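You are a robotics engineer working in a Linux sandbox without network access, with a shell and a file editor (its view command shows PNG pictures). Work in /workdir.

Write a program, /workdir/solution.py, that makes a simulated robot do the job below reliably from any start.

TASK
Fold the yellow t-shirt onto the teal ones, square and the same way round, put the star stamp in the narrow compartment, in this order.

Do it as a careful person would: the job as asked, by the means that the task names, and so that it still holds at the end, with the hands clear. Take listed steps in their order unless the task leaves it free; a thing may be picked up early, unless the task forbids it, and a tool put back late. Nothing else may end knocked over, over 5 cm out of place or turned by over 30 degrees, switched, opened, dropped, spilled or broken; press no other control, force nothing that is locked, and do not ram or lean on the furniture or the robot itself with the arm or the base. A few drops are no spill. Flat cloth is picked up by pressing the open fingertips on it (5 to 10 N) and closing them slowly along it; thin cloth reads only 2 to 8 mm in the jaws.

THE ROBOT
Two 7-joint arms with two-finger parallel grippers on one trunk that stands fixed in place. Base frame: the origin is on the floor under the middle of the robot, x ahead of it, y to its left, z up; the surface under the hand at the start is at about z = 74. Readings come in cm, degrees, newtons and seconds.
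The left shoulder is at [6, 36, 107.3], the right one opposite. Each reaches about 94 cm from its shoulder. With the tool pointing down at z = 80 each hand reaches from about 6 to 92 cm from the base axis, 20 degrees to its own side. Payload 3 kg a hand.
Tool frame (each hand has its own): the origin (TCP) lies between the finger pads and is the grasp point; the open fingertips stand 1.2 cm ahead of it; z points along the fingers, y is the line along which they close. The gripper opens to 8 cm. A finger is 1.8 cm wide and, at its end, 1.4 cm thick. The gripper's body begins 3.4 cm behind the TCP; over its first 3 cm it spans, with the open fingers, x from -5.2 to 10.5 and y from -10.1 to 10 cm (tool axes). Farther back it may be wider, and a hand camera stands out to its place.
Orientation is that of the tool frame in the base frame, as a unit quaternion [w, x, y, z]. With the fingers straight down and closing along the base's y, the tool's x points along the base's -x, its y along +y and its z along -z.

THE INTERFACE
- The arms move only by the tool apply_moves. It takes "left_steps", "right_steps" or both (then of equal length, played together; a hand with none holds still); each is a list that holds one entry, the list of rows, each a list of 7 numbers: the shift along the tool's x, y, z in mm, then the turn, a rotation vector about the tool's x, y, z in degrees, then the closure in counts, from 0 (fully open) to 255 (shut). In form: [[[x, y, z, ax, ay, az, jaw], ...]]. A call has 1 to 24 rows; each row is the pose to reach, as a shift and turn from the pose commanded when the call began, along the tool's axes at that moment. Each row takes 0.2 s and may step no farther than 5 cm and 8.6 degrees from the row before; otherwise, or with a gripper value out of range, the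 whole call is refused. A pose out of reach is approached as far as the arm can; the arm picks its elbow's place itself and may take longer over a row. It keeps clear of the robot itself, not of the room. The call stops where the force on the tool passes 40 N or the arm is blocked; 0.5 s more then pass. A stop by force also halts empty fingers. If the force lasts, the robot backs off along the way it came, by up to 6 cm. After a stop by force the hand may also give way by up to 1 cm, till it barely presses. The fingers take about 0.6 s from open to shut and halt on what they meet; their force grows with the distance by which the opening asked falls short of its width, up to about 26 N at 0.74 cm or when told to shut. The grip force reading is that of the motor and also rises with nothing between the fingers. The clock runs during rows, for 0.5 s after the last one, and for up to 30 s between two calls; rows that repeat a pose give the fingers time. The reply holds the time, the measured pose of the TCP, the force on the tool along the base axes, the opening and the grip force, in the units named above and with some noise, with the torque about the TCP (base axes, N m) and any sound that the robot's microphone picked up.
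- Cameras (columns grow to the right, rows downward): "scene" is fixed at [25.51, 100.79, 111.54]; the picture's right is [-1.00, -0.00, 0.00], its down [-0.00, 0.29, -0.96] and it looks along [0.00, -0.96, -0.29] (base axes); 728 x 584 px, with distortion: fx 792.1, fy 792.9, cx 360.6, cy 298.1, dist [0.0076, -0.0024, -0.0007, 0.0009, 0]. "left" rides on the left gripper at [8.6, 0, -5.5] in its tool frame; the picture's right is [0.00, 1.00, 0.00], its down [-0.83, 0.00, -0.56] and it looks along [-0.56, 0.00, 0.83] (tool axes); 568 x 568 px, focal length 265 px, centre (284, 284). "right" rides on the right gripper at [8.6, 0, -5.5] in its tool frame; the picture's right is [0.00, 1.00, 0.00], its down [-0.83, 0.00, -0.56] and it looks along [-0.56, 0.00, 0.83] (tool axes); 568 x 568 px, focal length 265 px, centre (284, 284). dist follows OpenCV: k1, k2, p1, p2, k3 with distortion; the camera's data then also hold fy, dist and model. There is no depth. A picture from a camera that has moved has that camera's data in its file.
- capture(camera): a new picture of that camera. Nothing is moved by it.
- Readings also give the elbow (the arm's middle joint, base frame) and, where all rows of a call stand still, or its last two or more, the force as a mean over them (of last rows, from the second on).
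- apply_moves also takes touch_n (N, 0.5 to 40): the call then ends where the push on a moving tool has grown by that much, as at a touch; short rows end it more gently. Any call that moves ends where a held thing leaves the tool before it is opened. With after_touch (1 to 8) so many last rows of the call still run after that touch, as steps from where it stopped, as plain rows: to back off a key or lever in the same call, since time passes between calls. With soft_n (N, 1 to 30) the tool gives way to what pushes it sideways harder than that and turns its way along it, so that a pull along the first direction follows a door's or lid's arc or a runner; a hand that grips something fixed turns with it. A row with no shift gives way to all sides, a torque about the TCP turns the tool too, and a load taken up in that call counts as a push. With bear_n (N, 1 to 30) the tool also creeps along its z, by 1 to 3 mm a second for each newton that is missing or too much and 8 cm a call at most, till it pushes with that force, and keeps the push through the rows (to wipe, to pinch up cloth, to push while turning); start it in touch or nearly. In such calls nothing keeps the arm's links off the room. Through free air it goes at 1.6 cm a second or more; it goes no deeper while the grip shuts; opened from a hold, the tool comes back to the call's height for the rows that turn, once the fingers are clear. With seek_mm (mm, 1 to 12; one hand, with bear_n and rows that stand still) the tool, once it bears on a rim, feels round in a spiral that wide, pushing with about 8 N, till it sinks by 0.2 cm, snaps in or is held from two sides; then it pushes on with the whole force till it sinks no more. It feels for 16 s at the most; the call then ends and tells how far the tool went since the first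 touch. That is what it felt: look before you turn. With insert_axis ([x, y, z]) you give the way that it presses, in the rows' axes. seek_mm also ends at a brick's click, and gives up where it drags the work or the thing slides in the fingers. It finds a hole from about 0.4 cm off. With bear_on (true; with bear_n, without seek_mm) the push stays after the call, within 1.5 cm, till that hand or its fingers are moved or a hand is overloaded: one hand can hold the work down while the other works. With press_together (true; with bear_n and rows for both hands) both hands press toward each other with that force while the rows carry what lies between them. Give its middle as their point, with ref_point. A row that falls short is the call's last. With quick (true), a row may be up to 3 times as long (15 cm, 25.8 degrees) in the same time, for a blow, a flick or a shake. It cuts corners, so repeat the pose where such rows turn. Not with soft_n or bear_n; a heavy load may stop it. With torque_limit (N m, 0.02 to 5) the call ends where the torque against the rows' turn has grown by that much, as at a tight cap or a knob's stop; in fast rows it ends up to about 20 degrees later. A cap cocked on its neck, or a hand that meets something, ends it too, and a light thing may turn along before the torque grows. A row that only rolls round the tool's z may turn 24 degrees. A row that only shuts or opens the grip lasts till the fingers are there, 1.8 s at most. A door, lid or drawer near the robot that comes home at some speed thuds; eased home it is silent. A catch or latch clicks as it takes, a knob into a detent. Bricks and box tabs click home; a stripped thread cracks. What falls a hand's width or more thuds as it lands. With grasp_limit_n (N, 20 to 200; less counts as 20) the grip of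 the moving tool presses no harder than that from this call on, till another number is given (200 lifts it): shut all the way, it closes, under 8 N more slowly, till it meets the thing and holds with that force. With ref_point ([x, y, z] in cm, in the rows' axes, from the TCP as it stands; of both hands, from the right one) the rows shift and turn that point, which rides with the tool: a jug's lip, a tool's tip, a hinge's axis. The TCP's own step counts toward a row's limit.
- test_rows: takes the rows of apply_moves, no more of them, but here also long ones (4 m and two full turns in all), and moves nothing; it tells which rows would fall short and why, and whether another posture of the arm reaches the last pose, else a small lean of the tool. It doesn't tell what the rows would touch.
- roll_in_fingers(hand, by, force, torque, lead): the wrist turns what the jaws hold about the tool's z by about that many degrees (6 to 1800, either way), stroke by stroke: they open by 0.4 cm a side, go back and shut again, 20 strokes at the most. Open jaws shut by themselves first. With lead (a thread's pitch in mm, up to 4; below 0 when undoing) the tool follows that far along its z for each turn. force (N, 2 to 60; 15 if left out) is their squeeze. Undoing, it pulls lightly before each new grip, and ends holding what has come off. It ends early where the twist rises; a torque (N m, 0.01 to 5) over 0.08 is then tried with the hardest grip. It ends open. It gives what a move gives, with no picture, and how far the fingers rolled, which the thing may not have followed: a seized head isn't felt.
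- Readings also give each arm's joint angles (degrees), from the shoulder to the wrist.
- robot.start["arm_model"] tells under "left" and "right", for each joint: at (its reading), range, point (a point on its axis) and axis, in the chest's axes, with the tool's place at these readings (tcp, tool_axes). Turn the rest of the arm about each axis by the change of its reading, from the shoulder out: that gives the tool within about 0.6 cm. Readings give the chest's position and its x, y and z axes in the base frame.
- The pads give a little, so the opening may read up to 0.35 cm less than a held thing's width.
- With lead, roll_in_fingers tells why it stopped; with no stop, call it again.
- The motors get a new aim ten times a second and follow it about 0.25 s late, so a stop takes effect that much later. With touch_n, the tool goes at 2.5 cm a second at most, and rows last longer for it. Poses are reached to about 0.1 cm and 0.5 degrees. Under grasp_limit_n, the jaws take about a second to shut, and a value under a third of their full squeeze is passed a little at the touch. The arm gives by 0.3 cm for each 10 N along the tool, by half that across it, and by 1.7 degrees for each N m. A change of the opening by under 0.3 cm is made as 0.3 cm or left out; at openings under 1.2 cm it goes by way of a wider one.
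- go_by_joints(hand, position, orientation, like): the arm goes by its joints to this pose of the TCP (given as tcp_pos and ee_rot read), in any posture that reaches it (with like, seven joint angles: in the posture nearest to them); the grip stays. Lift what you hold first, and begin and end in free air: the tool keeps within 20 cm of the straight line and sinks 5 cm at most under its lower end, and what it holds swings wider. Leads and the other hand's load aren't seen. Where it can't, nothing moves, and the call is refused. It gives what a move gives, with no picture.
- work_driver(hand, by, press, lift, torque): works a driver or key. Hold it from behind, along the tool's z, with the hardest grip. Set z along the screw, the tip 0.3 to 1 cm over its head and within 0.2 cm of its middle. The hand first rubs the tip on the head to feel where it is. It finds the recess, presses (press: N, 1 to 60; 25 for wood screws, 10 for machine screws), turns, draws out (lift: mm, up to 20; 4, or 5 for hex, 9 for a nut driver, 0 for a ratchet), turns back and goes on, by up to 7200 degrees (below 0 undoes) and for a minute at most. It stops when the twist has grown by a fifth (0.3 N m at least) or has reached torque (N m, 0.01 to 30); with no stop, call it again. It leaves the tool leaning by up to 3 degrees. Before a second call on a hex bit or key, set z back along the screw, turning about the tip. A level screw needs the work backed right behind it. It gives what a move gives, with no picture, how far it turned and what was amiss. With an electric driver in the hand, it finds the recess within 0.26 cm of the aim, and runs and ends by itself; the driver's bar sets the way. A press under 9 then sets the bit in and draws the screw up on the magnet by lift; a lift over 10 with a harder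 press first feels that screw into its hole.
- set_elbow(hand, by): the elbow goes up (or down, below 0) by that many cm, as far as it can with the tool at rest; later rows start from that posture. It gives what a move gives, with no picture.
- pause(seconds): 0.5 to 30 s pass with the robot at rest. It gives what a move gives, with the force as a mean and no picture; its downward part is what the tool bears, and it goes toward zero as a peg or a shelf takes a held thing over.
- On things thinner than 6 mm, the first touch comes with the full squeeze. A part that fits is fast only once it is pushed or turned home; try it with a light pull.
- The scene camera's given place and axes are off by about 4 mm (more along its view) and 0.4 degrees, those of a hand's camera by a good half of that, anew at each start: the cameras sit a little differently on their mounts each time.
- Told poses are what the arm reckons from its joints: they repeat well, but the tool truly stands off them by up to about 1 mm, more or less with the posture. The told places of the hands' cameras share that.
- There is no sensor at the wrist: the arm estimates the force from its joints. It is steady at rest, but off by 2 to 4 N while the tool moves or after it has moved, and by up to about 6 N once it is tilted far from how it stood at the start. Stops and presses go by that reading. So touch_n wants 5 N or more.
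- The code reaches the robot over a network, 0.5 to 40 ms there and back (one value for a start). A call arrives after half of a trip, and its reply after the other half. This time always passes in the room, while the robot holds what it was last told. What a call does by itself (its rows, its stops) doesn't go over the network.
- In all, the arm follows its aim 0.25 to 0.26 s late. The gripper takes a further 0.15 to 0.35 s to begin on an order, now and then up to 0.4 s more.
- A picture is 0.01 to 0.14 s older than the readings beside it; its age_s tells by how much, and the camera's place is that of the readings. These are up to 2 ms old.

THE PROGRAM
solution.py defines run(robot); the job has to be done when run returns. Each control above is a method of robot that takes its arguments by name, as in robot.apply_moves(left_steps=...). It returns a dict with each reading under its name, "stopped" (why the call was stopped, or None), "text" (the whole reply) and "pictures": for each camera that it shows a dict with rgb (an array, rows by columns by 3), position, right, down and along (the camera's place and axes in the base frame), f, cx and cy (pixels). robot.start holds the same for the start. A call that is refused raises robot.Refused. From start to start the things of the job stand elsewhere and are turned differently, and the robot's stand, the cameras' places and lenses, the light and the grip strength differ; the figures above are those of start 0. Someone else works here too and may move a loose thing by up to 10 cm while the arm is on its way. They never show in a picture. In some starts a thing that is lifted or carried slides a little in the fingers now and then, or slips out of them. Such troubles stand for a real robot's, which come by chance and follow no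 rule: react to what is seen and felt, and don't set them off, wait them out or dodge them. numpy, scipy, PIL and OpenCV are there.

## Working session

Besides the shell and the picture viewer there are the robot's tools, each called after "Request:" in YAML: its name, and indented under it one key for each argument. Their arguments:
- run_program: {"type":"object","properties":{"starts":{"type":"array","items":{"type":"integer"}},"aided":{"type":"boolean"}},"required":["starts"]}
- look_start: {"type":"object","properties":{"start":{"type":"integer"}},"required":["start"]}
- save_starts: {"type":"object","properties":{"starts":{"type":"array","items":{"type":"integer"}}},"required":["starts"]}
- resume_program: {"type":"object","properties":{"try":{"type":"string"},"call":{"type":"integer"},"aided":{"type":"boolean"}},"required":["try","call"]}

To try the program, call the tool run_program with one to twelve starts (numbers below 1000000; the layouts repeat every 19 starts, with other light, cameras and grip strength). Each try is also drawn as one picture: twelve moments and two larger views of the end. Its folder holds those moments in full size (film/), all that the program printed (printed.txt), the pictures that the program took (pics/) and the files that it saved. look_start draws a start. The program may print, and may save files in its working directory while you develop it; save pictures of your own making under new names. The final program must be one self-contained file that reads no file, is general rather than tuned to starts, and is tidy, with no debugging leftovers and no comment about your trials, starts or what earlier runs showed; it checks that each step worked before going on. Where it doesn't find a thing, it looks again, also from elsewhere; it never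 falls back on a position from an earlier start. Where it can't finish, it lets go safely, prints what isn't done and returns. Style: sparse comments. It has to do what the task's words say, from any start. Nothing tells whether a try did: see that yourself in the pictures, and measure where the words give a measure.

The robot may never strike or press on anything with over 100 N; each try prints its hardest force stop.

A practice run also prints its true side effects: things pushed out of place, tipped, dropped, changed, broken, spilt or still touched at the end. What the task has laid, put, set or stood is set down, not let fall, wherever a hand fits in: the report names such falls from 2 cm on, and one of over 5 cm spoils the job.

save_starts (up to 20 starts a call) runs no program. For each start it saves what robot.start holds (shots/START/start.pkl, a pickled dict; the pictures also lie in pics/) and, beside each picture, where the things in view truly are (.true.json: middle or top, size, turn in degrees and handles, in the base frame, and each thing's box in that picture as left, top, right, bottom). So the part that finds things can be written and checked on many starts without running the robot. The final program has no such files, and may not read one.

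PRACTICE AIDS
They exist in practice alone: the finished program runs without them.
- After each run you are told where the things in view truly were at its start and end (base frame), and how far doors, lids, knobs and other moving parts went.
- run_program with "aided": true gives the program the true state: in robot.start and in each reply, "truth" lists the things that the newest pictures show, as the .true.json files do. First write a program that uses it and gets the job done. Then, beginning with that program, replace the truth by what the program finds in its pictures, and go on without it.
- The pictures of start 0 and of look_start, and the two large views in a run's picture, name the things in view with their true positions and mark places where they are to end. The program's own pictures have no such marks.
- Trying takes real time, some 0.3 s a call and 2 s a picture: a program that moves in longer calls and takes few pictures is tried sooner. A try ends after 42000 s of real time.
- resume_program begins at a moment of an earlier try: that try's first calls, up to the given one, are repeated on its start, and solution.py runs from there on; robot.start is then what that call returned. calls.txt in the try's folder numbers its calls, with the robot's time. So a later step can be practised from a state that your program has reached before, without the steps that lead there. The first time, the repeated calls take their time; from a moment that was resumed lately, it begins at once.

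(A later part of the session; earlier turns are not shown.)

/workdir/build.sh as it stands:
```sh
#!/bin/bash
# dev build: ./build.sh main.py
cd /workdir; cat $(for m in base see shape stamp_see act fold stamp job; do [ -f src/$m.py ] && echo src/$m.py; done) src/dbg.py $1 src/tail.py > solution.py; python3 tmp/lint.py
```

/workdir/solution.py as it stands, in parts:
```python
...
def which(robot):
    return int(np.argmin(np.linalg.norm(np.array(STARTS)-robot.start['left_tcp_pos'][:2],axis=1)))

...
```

```bash
cd /workdir; cat src/fold.py
```

```text
RISE = 0.75


class Folder(Bench):
    """Spreads the shirt out face down, folds it and lays it on the pile."""

    def __init__(self, robot):
        super().__init__(robot)
        self.spot = np.array([62.0, -42.0])
        self.missed = []
        self.lie = None
        self.spoilt = False
        self.thin_pinches = 0

    def open_corner(self, lie, point):
        """The corner of the outline that is this point of the pattern and nothing else."""
        xy = lie.place(point)
        others = lie.place([q for q in KEY_POINTS if np.any(q != point)])
        seen = min(lie.cloth.corners, key=lambda c: np.linalg.norm(c.p - xy))
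        alone = np.linalg.norm(others - xy, axis=1).min() > 8 and min(lie.layers(xy[None]))[0] < 2.0
        near = np.linalg.norm(seen.p - xy) < np.clip(np.linalg.norm(others - seen.p, axis=1).min() / 2, 8, 12)
        return seen if alone and near else None

    def pair_grips(self, lie, point):
        """Pinches for both hands at this point of the pattern and at its twin."""
        pair = [self.open_corner(lie, point * [1, side]) for side in (1, -1)]
        if not all(pair):
            return None
        pair.sort(key=lambda c: -c.p[1])
        line = pair[0].p - pair[1].p
        poses = {h: self.pinch_pose(h, c.p + 1.7 * c.inward, left_of(line), bearing(line) - 90 - 90 * SIDE[h], slack=45)
                 for h, c in zip(HANDS, pair)}
        apart = np.linalg.norm(line) > 1.7 * point[1]
        return poses if all(poses.values()) and apart and abs(wrap(bearing(line) - 90)) < 65 else None

    def lay_by_pair(self, lie, poses, span, drop):
        line = (poses["left"].p - poses["right"].p)[:2]
        inward = left_of(line) * np.sign(left_of(line) @ (lie.cloth.centre - poses["left"].p[:2]))
        show(self, "pair", lie.cloth, [q.p for q in poses.values()], lie)  #DBG
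        self.pinch(poses, lie.cloth, still=inward)
        yaws = {h: poses[h].yaw - (bearing(line) - 90) for h in HANDS}
        up = self.side_by_side(span - 1, max(self.near + 20, 58), drop + 5, yaws)
        self.go(**{h: [self.raised(h, 10), up[h]] for h in HANDS})
        self.lay(span, drop, yaws)

    def lay_by_diagonal(self, cloth, wish):
        """Lift the shirt by a corner, at best the one near `wish`, take the far end too and lay it out."""
        options = []
        for corner in cloth.corners:
            pose = self.pinch_pose("right", corner.p + 1.3 * corner.inward, left_of(corner.inward), slack=45)
            if pose and pose.p[1] < 12 and not self.level_at(corner.p):
                options.append((corner.angle / 4 + np.linalg.norm(corner.p - wish) + 40 * sum(
                    np.linalg.norm(corner.p - spot) < 2 for spot in self.missed), corner.p, pose))
        if not options:
            return self.fetch(cloth)
        _, spot, pose = min(options, key=lambda o: o[0])
        self.missed.append(spot)
        show(self, "heap", cloth, [pose.p])  #DBG
        self.pinch({"right": pose}, width=3.8, above=3.0)
        span = min(self.take_lowest() + 0.5, 2 * (self.lane - self.wall) - 26)
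        yaws = {"left": -90, "right": self.pose("right").yaw}
        up = self.side_by_side(span - 4, max(self.near + 20, 58), 44, yaws)
        self.go(right=[Pose((self.pos("right") + up["right"].p) / 2), up["right"]],
                left=[Pose((self.pos("left") + up["left"].p) / 2, tilt=self.pose("left").tilt / 2), up["left"]])
        self.shake()
        self.lay(span, 32, yaws)
        self.missed = []

    def fetch(self, cloth):
        """Pinch the shirt wherever a hand can and bring it to the free stretch."""
        inner = from_map(np.argwhere(cloth.depth > 1.5)[::40, ::-1])
        for xy in sorted(inner, key=lambda q: np.linalg.norm(q - [self.near + 15, self.lane])):
            for h in HANDS[::-1] if xy[1] < 8 else ["left"]:
                pose = self.pinch_pose(h, xy, heading(90), slack=90)
                if pose:
                    self.pinch({h: pose}, width=5.0, above=6.0)
                    self.go(**{h: self.raised(h, 45)})
                    return self.put_down()
        raise Trouble("the shirt is out of reach")

    def study(self, height=54):
        cloth = self.look(self.spot, height)
        self.spot = cloth.centre
        lie = fit_lie(cloth)
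        if lie: log(self, f"fit err={lie.error:.2f} v={lie.values.round(1).tolist()} area={cloth.area:.0f}")  #DBG
        return cloth, lie if lie is not None and lie.error < 1.35 else None

    def spread(self):
        """One move toward the shirt lying flat and face down, hem to the robot; True once it does."""
        cloth, lie = self.study()
        spoilt, self.spoilt = self.spoilt, False
        self.spot = np.array([max(self.near, 34) + 22, self.lane])
        if lie is None:
            if cloth.area < 600:
                cloth = self.look(cloth.centre, 32, 0.6)
            self.lay_by_diagonal(cloth, cloth.centre + 14 * heading(115))
            return False
        turn = abs(wrap(lie.values[2]))
        if any(stars(cloth.rgb, cloth.mask)) and turn < 90:
            # Lifting it by the sleeve on the left swaps the hands, which turns the shirt over.
            self.lay_by_diagonal(cloth, lie.place(SLEEVE))
            return False
        self.lie = lie.flat()
        if self.lie and turn < 15 and self.lie.origin[0] > self.near + 0.5 and not spoilt:
            return True
        for point, drop in ((HEM, NECK[0]), (SLEEVE, SLEEVE[0] + 1)):
            poses = self.pair_grips(lie, point)
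            if poses:
                self.lay_by_pair(lie, poses, 2 * point[1] - 2.2, drop)
                return False
        self.lay_by_diagonal(cloth, min(lie.place([SLEEVE, SLEEVE * [1, -1]]), key=lambda p: p[1]))
        return False

    def flat_lie(self):
        """How the spread shirt lies; a look serves only once."""
        lie, self.lie = self.lie, None
        if lie is None:
            lie = self.study()[1]
            lie = lie and lie.flat()
            if lie is None or abs(wrap(lie.values[2])) > 20:
                raise Spoilt("the shirt does not lie flat")
        return lie

    def sleeve_grip(self, h, lie, side):
        """The tip of the left (1) or the right (-1) sleeve, and the pinch on it."""
        along, out, edge = lie.axes[0], side * lie.axes[1], lie.cloth.edge
        tip = edge[np.argmax(edge @ (out + 0.3 * along))]
        return tip, self.pinch_pose(h, tip - 1.2 * out - 0.4 * along, out, slack=30)

    def smooth(self):
        """Draw pleated sleeves out to their full length; one that is doubled at its end stays as it is."""
        lie = self.flat_lie()
        poses, pulls, out = {}, {}, {h: SIDE[h] * lie.axes[1] for h in HANDS}
        for h in HANDS:
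            tip, poses[h] = self.sleeve_grip(h, lie, SIDE[h])
            pull = lie.place(SLEEVE * [1, SIDE[h]]) - tip
            sunk = -lie.cloth.inside(lie.place(SHOULDER * [1, SIDE[h]]))[0]
            pulls[h] = pull if 2.2 < pull @ out[h] < 4 * sunk else np.zeros(2)
            log(self, f"slack {(lie.axes @ pull).round(1)} sunk {sunk:.1f}", False)  #DBG
        if not any(pull.any() for pull in pulls.values()) or not all(poses.values()):
            self.lie = lie
            return True
        show(self, "smooth", lie.cloth, [q.p for q in poses.values()], lie)  #DBG
        self.pinch(poses, lie.cloth, still={h: -out[h] for h in HANDS})
        self.go(**{h: Pose(self.pos(h) + 0.9 * UP) for h in HANDS})
        self.move(**{h: Pose(self.pos(h) + at(pulls[h] + 0.5 * out[h], 0)) for h in HANDS}, step=0.5, touch_n=7)
        log(self, f"drawn {self.state['left_force']} {self.state['right_force']}")  #DBG
        self.go(**{h: [Pose(gap=1.5), Pose(gap=3), Pose(), Pose(self.pos(h) + 9 * UP)] for h in HANDS})
        return True

    def arc(self, h, start, end, shares, low, lean=0.0, rise=0.75):
        """Poses on the arch from start to end that rolls a flap over, as far as the hand can follow it."""
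        first, way = self.pose(h), []
        reach, across = np.linalg.norm(end - start) / 2, unit(end - start)
        for k in shares:
            z = self.table + 2 + k * (low - 2) + rise * reach * math.sin(k * math.pi)
            q = Pose(at(start + across * reach * (1 - math.cos(k * math.pi)), z), first.yaw, (1 - k) * first.tilt - k * lean * across)
            fits = self.clear_of_room(q._replace(tilt=self.lean_to_reach(h, q.p, q.tilt)), self.table + 0.3)
            way.append(q if fits or not way else way[-1])
        return way

    def fold_side(self, lie, side, crease):
        """Fold the left side (1) or the right side (-1) onto the back; `crease` is off the middle at hem and neck."""
        foot, head = lie.origin + np.array([[0, side * crease[0]], [NECK[0], side * crease[1]]]) @ lie.axes
        out = side * left_of(unit(head - foot))
        far = "left" if side > 0 else "right"
        own = lie.own(lie.cloth.edge)
        hem = lie.cloth.edge[np.argmax(np.where(own[:, 0] < 10, own @ [-0.7, side], -np.inf))]
        foot = foot - out * max(0.0, 6.0 - (hem - foot) @ out)
        poses = {far: self.sleeve_grip(far, lie, side)[1],
                 OTHER[far]: self.pinch_pose(OTHER[far], hem - 0.6 * out + 1.0 * lie.axes[0], out, slack=30)}
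        show(self, "side", lie.cloth, [q.p for q in poses.values() if q], lie)  #DBG
        if not all(poses.values()):
            raise Spoilt("the side of the shirt is out of reach")
        self.pinch(poses, lie.cloth, still=-out)
        draw = out * (np.clip(min(self.tray_side - 4.1, 8) - hem[1], 0.5, 14) if side > 0 else 0.5)
        self.go(**{h: [Pose(self.pos(h) + 0.7 * UP), Pose(self.pos(h) + at(draw, 3.5 if h == far else 0.8))] for h in HANDS}, step=3.0)
        self.check_holds(HANDS)
        ways, across = {}, side * left_of(unit(head - foot))
        for h in HANDS:
            start = self.pos(h)[:2]
            end = start - across * (2 * (start - foot - draw) @ across - BEND)
            ways[h] = self.arc(h, start, end, np.linspace(0.1, 1, 10), 2.3, 18 if side < 0 and h != far else 0)
        self.go(**ways, hold=1)
        log(self, "over")  #DBG
        self.wipe_off(HANDS, -out)
        self.spot = lie.cloth.centre + draw - 4 * out

    @property
    def creases(self):
        """How far off the middle the sides are folded, at hem and neck; the hem is kept narrower, so that it stays hidden."""
        return self.pile.size[1] / 2 - np.array([0.9, 0.1])

    def fold_left(self):
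        self.fold_side(self.flat_lie(), 1, self.creases - [0.3, 0])
        return True

    def fold_right(self):
        cloth, lie = self.study(50)
        if lie is None:
            raise Spoilt("the left side is not folded well")
        lie = lie.by_body()
        off = np.array([lie.crease_at(0), lie.crease_at(NECK[0])]) - self.creases - BEND / 2
        log(self, f"left crease off {np.round(off, 1)}", False)  #DBG
        if np.any(np.abs(off) > [3.0, 2.4]):
            show(self, "bad", cloth, lie=lie)  #DBG
            raise Spoilt("the left side is not folded well")
        self.fold_side(lie, -1, self.creases - off * [0.8, 0.35])
        return True

    def folded(self, cloth, way, length):
        """The shirt's outline, if it is a rectangle of this length and of the pile's width."""
        self.spot = cloth.centre
        box = Outline(cloth.edge, way)
        show(self, "box", cloth, box=box)  #DBG
        log(self, f"box {box.centre.round(1)} {box.turn:.1f} {box.size.round(1)} ends {box.end(-1):.1f} {box.end(1):.1f} bulge {box.bulge[0]:.1f}/{box.bulge[1]:.1f} dent {box.dent:.1f}")  #DBG
        misfit = [box.length - length - 0.7, box.size[1] - self.pile.size[1] - 1.0]
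        if np.abs(misfit).max() > 2.2 or np.any(box.bulge > [2.2, 1.6]):
            raise Spoilt("the shirt is not folded square")
        return box

    def packet(self, floor=0.0):
        """The folded shirt and its outline, which points to the collar."""
        cloth = self.look(self.spot, 38 + floor, floor + 1.2)
        red, blue = stars(cloth.rgb, cloth.mask)
        if not red or not blue:
            show(self, "bad", cloth)  #DBG
            raise Spoilt("the front of the shirt is not on top")
        star = from_map(blue[0][0])
        way = star - from_map(np.mean([middle for middle, _ in red[:2]], 0))
        if len(red) < 2:
            box = Outline(cloth.edge, way)
            long = box.axes[np.argmax(box.size)]
            way = long * (long @ way)
        box = self.folded(cloth, way, self.pile.length)
        log(self, f"star {box.local(star).round(1)}", False)  #DBG
        if abs(box.local(star)[1]) > 2.1:
            raise Spoilt("the collar is not in the middle")
        return cloth, box

    def shoulder_grips(self, box, bite, dip, slack=45, aside=6):
        """Pinches at both corners of the collar's end, the outer finger dipping lower; None if they are out of reach."""
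        poses = {}
        for h in HANDS:
            across = SIDE[h] * (box.size[1] / 2 - 1.8)
            pose = self.pinch_pose(h, box.place([box.end_at(1, across) - bite, across]), box.axes[0],
                                   box.turn - 90 * SIDE[h], slack, aside)
            if pose is None:
                return None
            tilt = pose.tilt - dip * heading(pose.yaw + 90 * SIDE[h])
            poses[h] = pose._replace(tilt=tilt) if self.reaches(h, pose.p, tilt) else pose
            log(self, f"{h} {poses[h].p.round(1)} yaw {poses[h].yaw:.0f} tilt {poses[h].tilt.round()}", False)  #DBG
        return poses

    def draw_near(self, cloth, strip):
        """Draw the hem to the right and toward the robot, which swings the collar toward the left hand."""
        pose = self.pinch_pose("left", strip.place([strip.end_at(-1, 0) + 0.9, 0]), strip.axes[0], strip.turn - 90, slack=30)
        if pose is None:
            raise Spoilt("the hem is out of reach")
        self.pinch({"left": pose}, cloth, still=strip.axes[0])
        goal = [max(self.near + 3.5, 35.5), pose.p[1] - 7, self.table + 2]
        self.go(left=[Pose(self.pos("left") + 0.6 * UP), Pose(goal, pose.yaw + 13)], step=2.0)
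        self.wipe_off(["left"], -heading(strip.turn + 13))

    def fold_half(self):
        """Take the strip by its shoulders and lay them on its hem, which brings its front up."""
        cloth = self.look(self.spot, 45, 0.5)
        strip = self.folded(cloth, heading(0), NECK[0])
        along, hem, neck = strip.axes[0], strip.end(-1), strip.end(1)
        poses = self.shoulder_grips(strip, 1.0, 2, 30, 3)
        if poses is None and strip.turn < 17:
            self.draw_near(cloth, strip)
            return False
        poses = poses or self.shoulder_grips(strip, 1.0, 2, 45, 9)
        if poses is None:
            raise Spoilt("the shoulders are out of reach")
        self.pinch(poses, cloth, width=4.0, still=-along)
        held = {h: strip.local(self.pos(h)[:2]) for h in HANDS}
        for shares in (np.linspace(0.1, 0.5, 5), np.linspace(0.6, 1, 5)):
            self.check_holds(HANDS)
            self.go(**{h: [q._replace(tilt=lean * strip.axes[1])
                           for q in self.arc(h, strip.place(held[h]), strip.place([hem - 0.3 + neck - held[h][0], held[h][1]]), shares, 3.0, rise=RISE)]
                       for h, lean in zip(HANDS, (-14, 4))}, step=3.5)
            log(self, "arc")  #DBG
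        self.wipe_off(HANDS, -along)
        self.spot = strip.place([hem + self.pile.length / 2, 0])
        return True

    def turn_round(self):
        """Draw the packet round by its fold till the collar points away from the robot; True once it does."""
        cloth, packet = self.packet()
        if abs(packet.turn) < 20:
            return True
        out, radius = -packet.axes[0], 16.0
        swing = -((packet.turn + 140) % 360 - 140) + 2
        pose = self.pinch_pose("right", packet.place([packet.end(-1) + 0.9, 0]), heading(packet.turn + 15), -75 - swing, slack=15)
        if pose is None:
            raise Spoilt("the fold is out of reach")
        self.pinch({"right": pose}, cloth, above=2.0, still=-out)
        pivot, z = self.pos("right")[:2] - radius * out, self.pos("right")[2] + 0.7
        short = max(0.0, max(self.near + 23, 56) - pivot[0])
        pivots = np.linspace(pivot + out * short * max(out[0], 0), pivot + [short, 0], 13)
        self.go(right=[Pose(at(middle + radius * heading(bearing(out) + a), z), pose.yaw + a)
                       for middle, a in zip(pivots, np.linspace(0, swing, 13))], step=3.0)
        log(self, "spun")  #DBG
        self.wipe_off(["right"], heading(180))
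        self.spot = pivots[-1] - [8, 0]
        return False

    def follow_pile(self):
        """Whether the hands' cameras show the pile where it was; if not, its place is set right."""
        for h in HANDS:
            marks = star_places(self.picture(h), self.pile.top)
            if marks is not None:
                turn = wrap(bearing(marks[1] - marks[2]) - bearing(self.pile.marks[1] - self.pile.marks[2]))
                shift = marks.mean(0) - self.pile.place(self.pile.marks.mean(0))
                log(self, f"pile seen by {h}: shift {shift.round(2)} turn {turn - self.pile.turn:.1f}", False)  #DBG
                if np.linalg.norm(shift) < 1.5:
                    return True
                turn = turn if abs(wrap(turn - self.pile.turn)) > 6 else self.pile.turn
                self.pile.put(marks.mean(0) - self.pile.marks.mean(0) @ [heading(turn), heading(turn + 90)], turn)
                return False
        log(self, "pile not seen", False)  #DBG
        return True

    def lies_square(self, cloth):
        """Whether the shirt's edges keep to those of the pile, with no teal showing beside it."""
        own, pile = self.pile.local(cloth.edge), self.pile
        off = np.r_[pile.end(-1) - own[:, 0].min(), own[:, 0].max() - pile.end(1), np.abs([own[:, 1].min(), own[:, 1].max()]) - pile.size[1] / 2] - 0.7
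        teal = ((chroma(cloth.rgb)[0] < -0.25) & (cloth.known > 0) & (cloth.depth < -2.3) & (cloth.depth > -6)).sum() * CELL ** 2
        log(self, f"on pile: off {off.round(1)} teal {teal:.1f}"); snap(self, "scene")  #DBG
        return np.abs(off).max() < 2.1 and teal < 5

    def pat(self):
        """Press the fold of the shirt on the pile flat."""
        self.park("right")
        for across in (-5.0, 5.0):
            above = at(self.pile.place([self.pile.end(-1) + 2.6, across]), self.pile.top + 8)
            self.go(left=[self.raised("left", above[2] + 2 - self.table), Pose(above, self.pile.turn, [0, 0], 4)])
            self.move(left=Pose(at(above, self.pile.top + 2)), step=0.4, touch_n=8)
            self.go(left=Pose(above))

    def stack(self):
        """Lift the packet by its shoulders and hem and lay it on the pile, fold first; True once it lies square there."""
        floor = self.level_at(self.spot)
        if not floor:
            self.renew_pile()
        cloth, packet = self.packet(floor)
        if floor and self.lies_square(cloth):
            return True
        deeper = 0.7 * self.thin_pinches
        poses = self.shoulder_grips(packet, 1.2 + deeper, 7)
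        if abs(packet.turn) > 40 or poses is None:
            raise Spoilt("the folded shirt lies out of reach")
        self.pinch(poses, cloth, width=4.2 + 2 * deeper, above=2.3, still=-packet.axes[0])
        if min(self.gap(h) for h in HANDS) < 0.45 and self.thin_pinches < 2:
            self.thin_pinches += 1
            self.wipe_off(HANDS, packet.axes[0])
            return False
        self.thin_pinches = 0
        held = {h: packet.local(self.pos(h)[:2]) for h in HANDS}
        yaws = {h: self.pose(h).yaw - packet.turn for h in HANDS}
        grip = np.mean([own[0] for own in held.values()])
        hang = grip - packet.end(-1)

        def carry(box, way, **kw):
            self.go(**{h: [Pose(at(box.place([along, held[h][1]]), z), yaws[h] + box.turn, -6 * SIDE[h] * box.axes[1]) for along, z in way]
                       for h in HANDS}, **kw)
            log(self, "carry")  #DBG
            self.check_holds(HANDS)

        carry(packet, [(grip - back * hang, self.table + floor + 2 + up * hang)
                       for back, up in ((0, 0.1), (0.1, 0.4), (0.4, 0.85), (0.5, 1.15), (0.5, 1.5))], step=3.5, hold=2)
        pile = self.pile
        foot = (pile.end(1) + pile.end(-1) - packet.length) / 2 + 0.5
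        for _ in range(3):
            carry(pile, [(foot - 2.5, pile.top + hang + 7)], ease=True, hold=3)
            if self.follow_pile():
                break
        self.spot = pile.centre
        carry(pile, [(foot + ahead * hang, pile.top + 2.8 + up * hang)
                     for ahead, up in ((-0.13, 0.88), (0.15, 0.86), (0.45, 0.66), (0.8, 0.28), (0.92, 0.08), (0.97, 0.02))], step=2.5, hold=1)
        self.wipe_off(HANDS, pile.axes[0])
        self.pat()
        return False
```

```bash
cd /workdir; cat src/stamp_see.py src/stamp.py src/job.py src/dbg.py src/tail.py tmp/full.py tmp/e17.py
```

```text
STAR_HEIGHT, BLOCK_HALF, KNOB_HEIGHT, KNOB_WIDTH = 1.4, 1.9, 5.1, 2.5
COMPARTMENT, RIM_HEIGHT, FLOOR_HEIGHT = np.array([7.0, 22.4]), 1.6, 0.5


def stars_on_wood(pic, z):
    """Where the picture shows small blue stars on bare wood, with their places on the level z; the plainest first."""
    rg, gb = chroma(pic["rgb"], 0.6)
    cool, yellow = -(rg + gb), yellowness(pic["rgb"])
    wood = max(np.median(np.r_[cool[(cool < -0.15) & (yellow < 0.2)], -0.3]), -0.42)
    count, labels, stats, _ = cv2.connectedComponentsWithStats(((cool > wood + 0.33) & (gb < 0.04)).astype(np.uint8))
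    found = []
    for i in range(1, count):
        left, top, width, height, area = stats[i]
        if not 8 <= area <= 4000:
            continue
        window = np.s_[max(top - 8, 0):top + height + 8, max(left - 8, 0):left + width + 8]
        blob = (labels[window] == i).astype(np.uint8)
        near = cv2.dilate(blob, disc(2)) > 0
        ring = (cv2.dilate(blob, disc(4)) > 0) & ~near
        around, inside = np.median(cool[window][ring]), np.percentile(cool[window][blob > 0], 75)
        weight = np.clip(cool[window] - (2 * around + inside) / 3, 0, (inside - around) / 2) * near
        if np.percentile(cool[window][ring], 80) > wood + 0.3 or inside - around < 0.36 or np.median(yellow[window][ring]) > 0.25:
            continue
        uv = np.array(ndimage.center_of_mass(weight)[::-1]) + [window[1].start, window[0].start]
        place = on_plane(pic, uv, z)
        size = max(width, height) * ((place - pic["position"]) @ pic["along"]) / pic["f"]
        if 0.3 < size < 3.2:
            found.append(((inside - around) * math.sqrt(area), uv, place))
    return [(uv, place) for _, uv, place in sorted(found, key=lambda star: -star[0])]


def fit_stamp(pics, guess, floor):
    """The middle and the turn of the block whose faces carry the stars seen near `guess`, or None."""
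    seen = [(pic, uv) for pic in pics for uv, place in stars_on_wood(pic, floor + STAR_HEIGHT) if np.linalg.norm(place[:2] - guess) < 5]

    def misfit(v):
        normals = np.array([heading(v[2] + 90 * k) for k in range(4)])
        gaps = [2 * (v[3] - STAR_HEIGHT)]
        for pic, uv in seen:
            faces = v[:2] + BLOCK_HALF * normals[normals @ (pic["position"][:2] - v[:2]) > 0]
            gaps += list(min(faces - on_plane(pic, uv, floor + v[3])[:2], key=np.linalg.norm))
        return np.array(gaps)

    places = np.array([on_plane(pic, uv, floor + STAR_HEIGHT)[:2] for pic, uv in seen]).reshape(-1, 2)
    if len({id(pic) for pic, _ in seen}) < 2 or np.ptp(places, axis=0).max() < BLOCK_HALF * 0.8:
        return None
    start = places.mean(0) + 1.3 * unit(sum(unit(places.mean(0) - pic["position"][:2]) for pic in pics))
    fit = min((optimize.least_squares(misfit, [*start, turn, STAR_HEIGHT], x_scale=[1, 1, 20, 1]) for turn in (0, 22, 45, 67)), key=lambda f: f.cost)
    open("log.txt", "a").write(f"   stamp fit {fit.x.round(2)} n={len(seen)} worst={np.abs(fit.fun).max():.2f}\n")  #DBG
    return (fit.x[:2], fit.x[2]) if np.abs(fit.fun).max() < 0.6 else None


def find_compartment(pic, centre, turn, z):
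    """The box of thin wooden walls that lies within a few centimetres of the guess, or None."""
    rg, gb = chroma(pic["rgb"], 1.2)
    free = unhidden(pic)
    bare = (free > yellow_mask(pic["rgb"], free)) & (rg > 0)
    wood = (bare & (rg + gb > 0.55 * np.median(np.r_[(rg + gb)[bare], 0.0]))).astype(float)
    light = np.log(pic["rgb"].mean(-1) + 6)
    spans = [np.arange(-size / 2 - 4.5, size / 2 + 4.55, 0.1) for size in COMPARTMENT]
    own = np.stack(np.meshgrid(*spans, indexing="ij"), -1)
    fits = []
    for angle in turn + np.arange(-10.0, 10.1):
        axes = np.array([heading(angle), heading(angle + 90)])
        uv = project(pic, np.dstack([centre + own @ axes, np.full(own.shape[:2], z)]))
        usable = ndimage.minimum_filter(sample(wood, uv), 9) > 0.5
        offset, strength, plain = np.zeros(2), np.zeros(2), np.zeros(2)
        for k in (0, 1):
            part = usable & (np.abs(own[..., 1 - k]) < COMPARTMENT[1 - k] / 2 - 1.5)
            bend = ndimage.gaussian_filter(sample(light, uv), 1.2, order=(2 - 2 * k, 2 * k))
            lines = ndimage.gaussian_filter1d(np.abs((bend * part).mean(1 - k)), 2.5) + 1e-4
            apart = round(10 * COMPARTMENT[k])
            pairs = np.sqrt(lines[:-apart] * lines[apart:])[10:-10]
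            offset[k], strength[k], plain[k] = spans[k][10 + np.argmax(pairs)] + COMPARTMENT[k] / 2, pairs.max(), np.median(pairs)
        fits.append((strength[0], min(strength / plain), centre + offset @ axes, angle))
    _, contrast, middle, angle = max(fits, key=lambda fit: fit[0])
    open("log.txt", "a").write(f"   compartment {middle.round(2)} {angle:.1f} contrast {contrast:.1f}\n")  #DBG
    return Box(middle, angle, COMPARTMENT) if contrast > 3 else None


class Stamper(Folder):
    """Puts the stamp in the narrow compartment with the left hand."""

    def __init__(self, robot):
        super().__init__(robot)
        self.stamp = None

    def find_compartment(self):
        guess = self.pile.place([self.pile.end(-1) - 1.4 - COMPARTMENT[0] / 2, 0]), self.pile.turn
        for height in (26, 34):
            pic = self.view("left", guess[0], height)
            shirts = Cloth(pic, self.pile.top + 2)
            guesses = [guess]
            if shirts.found and height > 30:
                seen = Outline(shirts.edge, self.pile.axes[0])
                guesses.append((seen.place([seen.end(-1) - 1.4 - COMPARTMENT[0] / 2, 0]), seen.turn))
            for centre, turn in guesses:
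                box = find_compartment(pic, centre, turn, self.table + RIM_HEIGHT)
                if box:
                    return box
        raise Trouble("the narrow compartment is not in view")

    def glance(self, target, yaw, height=14):
        """A picture of a spot on the table, slantwise from close by."""
        self.park("right")
        pose = Pose(at(target - 0.75 * height * heading(yaw), self.table + height), yaw, [0, 0], 8)
        self.go(left=[self.raised("left", 14), pose])
        return self.picture("left")

    def stamp_hints(self):
        """Places where the stamp may be."""
        if self.stamp is not None:
            yield self.stamp
        views = [lambda: self.picture("scene")] + [
            lambda spot=spot, yaw=yaw: self.glance(np.array(spot), yaw, 20)
            for spot, yaw in (([42, 42], -90), ([45, 45], -170), ([68, 45], -90), ([45, 15], -90), ([65, 10], -90), ([45, -15], -90))]
        for view in views:
            for _, place in stars_on_wood(view(), self.table + STAR_HEIGHT)[:3]:
                if self.near - 3 < place[0] < 85 and -30 < place[1] < 65:
                    yield place[:2]

    def find_stamp(self, compartment):
        """The stamp's middle, its turn and the level that it stands on."""
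        for hint in self.stamp_hints():
            inside = compartment.outside(hint) < 0
            floor = self.table + FLOOR_HEIGHT * inside
            pics = []
            for yaw in compartment.turn - np.array([60, 120, 90]) if inside else (-85, -165, -40):
                pics.append(self.glance(hint, yaw))
                fit = fit_stamp(pics, hint, floor)
                if fit:
                    self.stamp = fit[0]
                    return *fit, floor
        raise Trouble("the stamp is not in view")

    def stamp_poses(self, centre, turn, floor, compartment):
        """The grip on the knob and the pose that sets the block square in the compartment, leaning alike."""
        swing = wrap(4 * (compartment.turn - turn)) / 4
        options = []
        for aside in (0, -3, -6):
            spot = at(compartment.place([0, aside]), self.table + FLOOR_HEIGHT + KNOB_HEIGHT)
            for lean in range(-24, 25, 2):
                grip = Pose(at(centre, floor + KNOB_HEIGHT), compartment.turn - swing, lean * heading(compartment.turn - swing), 8)
                goal = Pose(spot, compartment.turn, lean * heading(compartment.turn), 0)
                if all(self.reaches("left", q.p + rise * UP, q.tilt) for q in (grip, goal) for rise in (0, 3)):
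                    options.append((abs(lean) + abs(aside) / 10, grip, goal))
        if not options:
            raise Trouble("the stamp is out of reach")
        return min(options, key=lambda o: o[0])[1:]

    def set_down(self, pose):
        """Lower the stamp till it bears; gives how much higher than expected that is."""
        self.move(left=Pose(pose.p - 0.8 * UP), step=0.2, touch_n=5)
        log(self, f"set down {self.pos('left')[2] - pose.p[2]:.2f} f={self.state['left_force']}")  #DBG
        return self.pos("left")[2] - pose.p[2]

    def release(self):
        self.go(left=[Pose(gap=3.2), Pose(gap=4.5), Pose(gap=6)], hold=2)
        self.go(left=Pose(self.pos("left") + 9 * UP))

    def stands_in(self, compartment):
        """Whether the stamp's star shows inside the compartment, from its left end."""
        pic = self.glance(self.stamp, compartment.turn - 90)
        places = [compartment.local(place[:2]) for _, place in stars_on_wood(pic, self.table + FLOOR_HEIGHT + STAR_HEIGHT)]
        log(self, f"stars in compartment {np.round(places, 1).tolist()}")  #DBG
        return any(abs(along) < COMPARTMENT[0] / 2 - 1.5 and abs(aside) < COMPARTMENT[1] / 2 - 1 for along, aside in places)

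    def place_stamp(self):
        """One try at the stamp; True once it is seen standing in the compartment."""
        compartment = self.find_compartment()
        if self.stamp is not None and compartment.outside(self.stamp) < 0 and self.stands_in(compartment):
            return True
        centre, turn, floor = self.find_stamp(compartment)
        log_stamp(self, centre, turn, compartment)  #DBG
        grip, goal = self.stamp_poses(centre, turn, floor, compartment)
        self.go(left=[self.raised("left", 14), grip._replace(p=grip.p + 8 * UP)])
        self.go(left=Pose(grip.p + 3.5 * UP))
        stars_now = stars_on_wood(self.picture("left"), floor + STAR_HEIGHT)
        log(self, f"hover {[(p[:2] - centre).round(2) for _, p in stars_now]} want {(-BLOCK_HALF * heading(grip.yaw)).round(2)}")  #DBG
        if not any(np.linalg.norm(place[:2] - centre + BLOCK_HALF * heading(grip.yaw)) < 0.9 for _, place in stars_now):
            raise Trouble("the stamp has been moved")
        self.go(left=grip, touch_n=8)
        self.go(left=[Pose(gap=5), Pose(gap=3.5), Pose(gap=0)], hold=3)
        log(self, "gripped")  #DBG
        if not self.holds_stamp():
            self.release()
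            raise Trouble("the stamp's knob was missed")
        rise = (RIM_HEIGHT + 1.3) * UP
        over = goal._replace(p=goal.p + rise - FLOOR_HEIGHT * UP)
        self.go(left=[Pose(grip.p + rise), over], step=2.0, hold=1)
        self.stamp = goal.p[:2]
        log(self, "carried"); snap(self, "left")  #DBG
        if not self.holds_stamp():
            self.release()
            raise Trouble("the stamp slipped from the fingers")
        if self.set_down(goal) > RIM_HEIGHT - FLOOR_HEIGHT - 0.4:
            self.go(left=[Pose(over.p + UP), grip._replace(p=grip.p + rise + UP, gap=0)], step=2.0)
            self.set_down(grip)
            self.stamp = centre
        self.release()
        return False

    def holds_stamp(self):
        return self.aim_gap["left"] == 0 and abs(self.gap("left") - KNOB_WIDTH) < 1.0


class Job(Stamper):
    """Runs the steps in order; each looks first at what the one before has left."""

    def work(self, steps, tries):
        """Go through the steps, each till it says that it is done; gives the last trouble if they run out of tries."""
        i, mishaps, trouble = 0, 0, "too many tries"
        for _ in range(tries):
            try:
                log(self, "== " + steps[i].__name__, False)  #DBG
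                i, mishaps = i + bool(steps[i]()), 0
            except (Trouble, self.robot.Refused) as error:
                log(self, f"TROUBLE {type(error).__name__} {str(error)[:200]}")  #DBG
                trouble, mishaps = str(error), mishaps + 1
                if isinstance(error, Spoilt) or mishaps > 2:
                    i, mishaps, self.spoilt = 0, 0, True
                self.put_down()
            if i == len(steps):
                return None
            if time.time() - T0 > LIMIT: break  #DBG
        return trouble

    def run(self):
        trouble = self.work([self.find_pile, self.find_table], 5)
        log(self, f"limits {self.near} {self.wall} tray {self.tray_side:.1f} lane {self.lane:.1f}", False)  #DBG
        trouble = trouble or self.work([self.spread, self.smooth, self.fold_left, self.fold_right, self.fold_half, self.turn_round, self.stack], 60)
        if trouble:
            print("Not done: the shirt is not on the pile and the stamp is not put away:", trouble)
        else:
            trouble = self.work([self.place_stamp], 7)
            if trouble:
                print("Not done: the stamp is not in the narrow compartment:", trouble)
        for h in HANDS:
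            self.move(**{h: [self.raised(h, 14), self.parked(h)]})
        log(self, "end")  #DBG


def run(robot):
    Job(robot).run()


import time, json, pickle
T0=time.time()
LOG=[]
def tee(g):
    for t in g.state.get('truth',[]):
        if 'yellow' in t['name']: return t
def log(g,tag,full=True):
    t=tee(g)
    s=f"[{tag}] t={g.state['time_s']} c={getattr(g,'ncall',0)} r={time.time()-T0:.0f}"
    if full:
        s+=f" L={g.pos('left').round(1).tolist()} {g.gap('left')} R={g.pos('right').round(1).tolist()} {g.gap('right')}"+f" j={np.round(g.state['left_joint angles']).astype(int)[[0,1,2,6]].tolist()}{np.round(g.state['right_joint angles']).astype(int)[[0,1,2,6]].tolist()}"
        if t: s+=f"\n     own={t['own_corners']} neck={t['neck']} open={t['lies_open']} top={t['top_z']}"
    open('log.txt','a').write(s.replace(', ',',')+'\n')
_note=Arms.note
def note2(self,reply):
    self.ncall=getattr(self,'ncall',0)+1
    return _note(self,reply)
Arms.note=note2
NSHOW=[0]
def show(g,tag,cloth,pts=(),lie=None,box=None):
    lines=[lie.place(outline_of(PATTERN.polygon))] if lie else []
    if box: lines.append(box.place(box.size/2*np.array([[1,1],[1,-1],[-1,-1],[-1,1]])))
    im=cloth.rgb[:,:,::-1].copy(); im[cloth.known==0]//=2
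    if cloth.found: cv2.polylines(im,[to_map(cloth.edge).round().astype(np.int32)],True,(255,0,0),1)
    for l in lines: cv2.polylines(im,[to_map(l).round().astype(np.int32)],True,(0,160,0),1)
    for p in pts: cv2.circle(im,tuple(to_map(p[:2]).round().astype(int).tolist()),4,(0,0,255),1)
    t=tee(g)
    if t:
        for k,p in enumerate(t['own_corners']+[t['neck']]): cv2.putText(im,'01BAn'[k],tuple(to_map(p[:2]).round().astype(int).tolist()),0,0.4,(255,0,255),1)
    NSHOW[0]+=1
    c=to_map(cloth.centre if cloth.found else [55,-30]).astype(int)
    im=cv2.getRectSubPix(im,(360,360),(float(c[0]),float(c[1])))
    cv2.imwrite(f'v{NSHOW[0]:02d}_{tag}.png',im)
    pickle.dump((cloth.pic,t),open(f'v{NSHOW[0]:02d}_{tag}.pkl','wb'))
STARTS=[[47.78, 8.33], [66.24, 21.4], [40.93, 3.42], [62.84, 13.18], [56.32, 20.18], [62.12, 16.07], [47.88, 7.9], [56.12, 10.8], [59.52, 10.36], [54.21, 27.6], [58.55, 21.29], [40.78, 5.26], [49.71, 17.29], [53.48, 10.39], [56.11, 20.16], [52.8, 9.03], [61.87, 18.37], [64.1, 13.28], [58.08, 23.79]]

def which(robot):
    return int(np.argmin(np.linalg.norm(np.array(STARTS)-robot.start['left_tcp_pos'][:2],axis=1)))

def snap(g,*cams):
    for c in cams: g.robot.capture(camera=c); g.ncall+=1
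def resume(robot,k):
    S=pickle.load(open(f'/workdir/shots/{k}/start.pkl','rb'))
    robot.start.update({key:v for key,v in S.items() if key not in robot.start})
    g=Job(robot)
    g.aim_gap={h:(0 if g.gap(h)<1.5 else g.gap(h)) for h in HANDS}
    return g

def log_wrong(a): open('log.txt','a').write(f'   (hover mismatch {a:.1f})\n')
def pile_of(g,k,run='011'):
    import glob
    fs=sorted(glob.glob(f'/workdir/runs/{run}_start{k}/pics/*left.png'))[1:3]
    pics=[{**{a:np.array(v) if isinstance(v,list) else v for a,v in json.load(open(f[:-4]+'.json')).items()},'rgb':cv2.imread(f)[:,:,::-1].copy()} for f in fs]
    g.pile=find_pile(pics)
def thing(g,name):
    for t in g.state.get('truth',[]):
        if name in t['name']: return t
def log_stamp(g,centre,turn,comp):
    s=thing(g,'stamp'); c=thing(g,'narrow')
    if s: log(g,f"stamp err {(centre-s['centre'][:2]).round(2)} {wrap(4*(turn-s['yaw']))/4:.1f} tilt {s['tilt']} z {s['centre'][2]}",False)
    if c: log(g,f"comp err {(comp.centre-c['top'][:2]).round(2)} {wrap(comp.turn-90-c['yaw']):.1f} local {comp.local(centre).round(2)}",False)


_run=run
def run(robot):
    import traceback
    try: _run(robot)
    except Exception as e:
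        open('log.txt','a').write(traceback.format_exc()); print('CRASH',repr(e)[:100])
LIMIT=6500


def run(robot):
    g = Stamper(robot)
    try:
        g.find_pile(); g.near=24; g.wall=-64
        for i in range(4):
            try:
                if g.place_stamp(): print('done',i); break
            except Trouble as e:
                log(g, "TROUBLE " + str(e)); print("TROUBLE", e)
        g.park('left')
        log(g,'end')
    except Trouble as e:
        log(g, "TROUBLE " + str(e)); print("TROUBLE", e)
```

```bash
cd /workdir; cat > tmp/full.py <<'EOF'
LIMIT=5400
_run0=run
def run(robot):
    global RISE
    RISE = 0.45 if which(robot) % 2 else 0.75
    open('log.txt','a').write(f'RISE {RISE}\n')
    _run0(robot)
EOF
./build.sh tmp/full.py; cp -r src src_032; python3 -c "import ast;ast.parse(open('solution.py').read())"; cat tmp/sum.py; cat tmp/h1.py; nproc
```

```text
import sys,glob,re
for d in sorted(glob.glob(f'/workdir/runs/{sys.argv[1]}*')):
    out=[]; last=''
    for l in open(d+'/log.txt'):
        m=re.match(r'\[(.*)\] t=([\d.]+) c=(\d+) r=(\d+)',l)
        if not m:
            if 'Error' in l: out.append(l.strip())
            continue
        s=m[1]; last=f't={m[2]} r={m[4]}'
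        if s.startswith('=='):
            n={'spread':'S','smooth':'M','fold_left':'L','fold_right':'R','fold_half':'H','turn_round':'T','stack':'K','place_stamp':'P'}.get(s[3:])
            if n: out.append(' '+n+(f'@{m[3]}' if n in 'LH' else ''))
        elif s.startswith('fit'): out.append(re.sub(r'fit err=(\S+) .* area=(\d+).*',r'(\1,\2)',s))
        elif s.startswith('TROUBLE'): out.append('!['+s[8:70].replace('the ','').replace('Trouble ','')+']')
        elif s.startswith('left crease'): out.append(s[16:])
        elif s.startswith('box'): out.append(re.sub(r'box \[.*?\] (\S+) \[ ?\S+ +(\S+) ?\] ends (\S+) (\S+) bulge (\S+).*',lambda m:f'<{float(m[4])-float(m[3]):.1f}x{m[2]} b{m[5]} {float(m[1]):.0f}d>',s))
        elif s.startswith('star '): out.append('*'+s[5:].strip('[] ').split()[-1])
        elif s.startswith('drawn'): out.append('~')
        elif s.startswith('on pile'): out.append('{'+s[13:]+'}')
        elif s.startswith('STOP') or s.startswith('SHORT'): out.append('#'+s[:40]+'#')
    print(d.split('/')[-1][4:],last,re.sub(' +',' ',''.join(out)))
import sys,glob,re,numpy as np,ast
for d in sorted(glob.glob(f'/workdir/runs/{sys.argv[1]}*')):
    L=open(d+'/log.txt').read().split('\n'); step=''; out=[]
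    for i,l in enumerate(L):
        if l.startswith('[=='): step=l[4:].split(']')[0]
        m=re.match(r'\[box \[ ?(\S+) +(\S+) ?\] (\S+) \[.*?\] ends (\S+) (\S+)',l)
        if m and 'own=' in L[i+1]:
            c=np.array([float(m[1]),float(m[2])]); a=np.radians(float(m[3])); u=np.array([np.cos(a),np.sin(a)])
            own=np.array(ast.literal_eval(re.search(r'own=(\S+)',L[i+1])[1])); neck=np.array(ast.literal_eval(re.search(r'neck=(\S+)',L[i+1])[1])); top=re.search(r'top=(\S+)',L[i+1])[1]
            h=(own[:2,:2]-c)@u; n=(neck[:2]-c)@u; e0,e1=float(m[4]),float(m[5])
            if step=='fold_half': out.append(f'H[hem {h[0]-e0:.1f} {h[1]-e0:.1f} n {n-e1:.1f} L{e1-e0:.1f} z{top}]')
            else: out.append(f'{step[0]}[{h[0]-e1:.1f} {h[1]-e1:.1f} n {n-e1:.1f} L{e1-e0:.1f} z{top}]')
    print(d.split('/')[-1][9:],' '.join(out))
2
```

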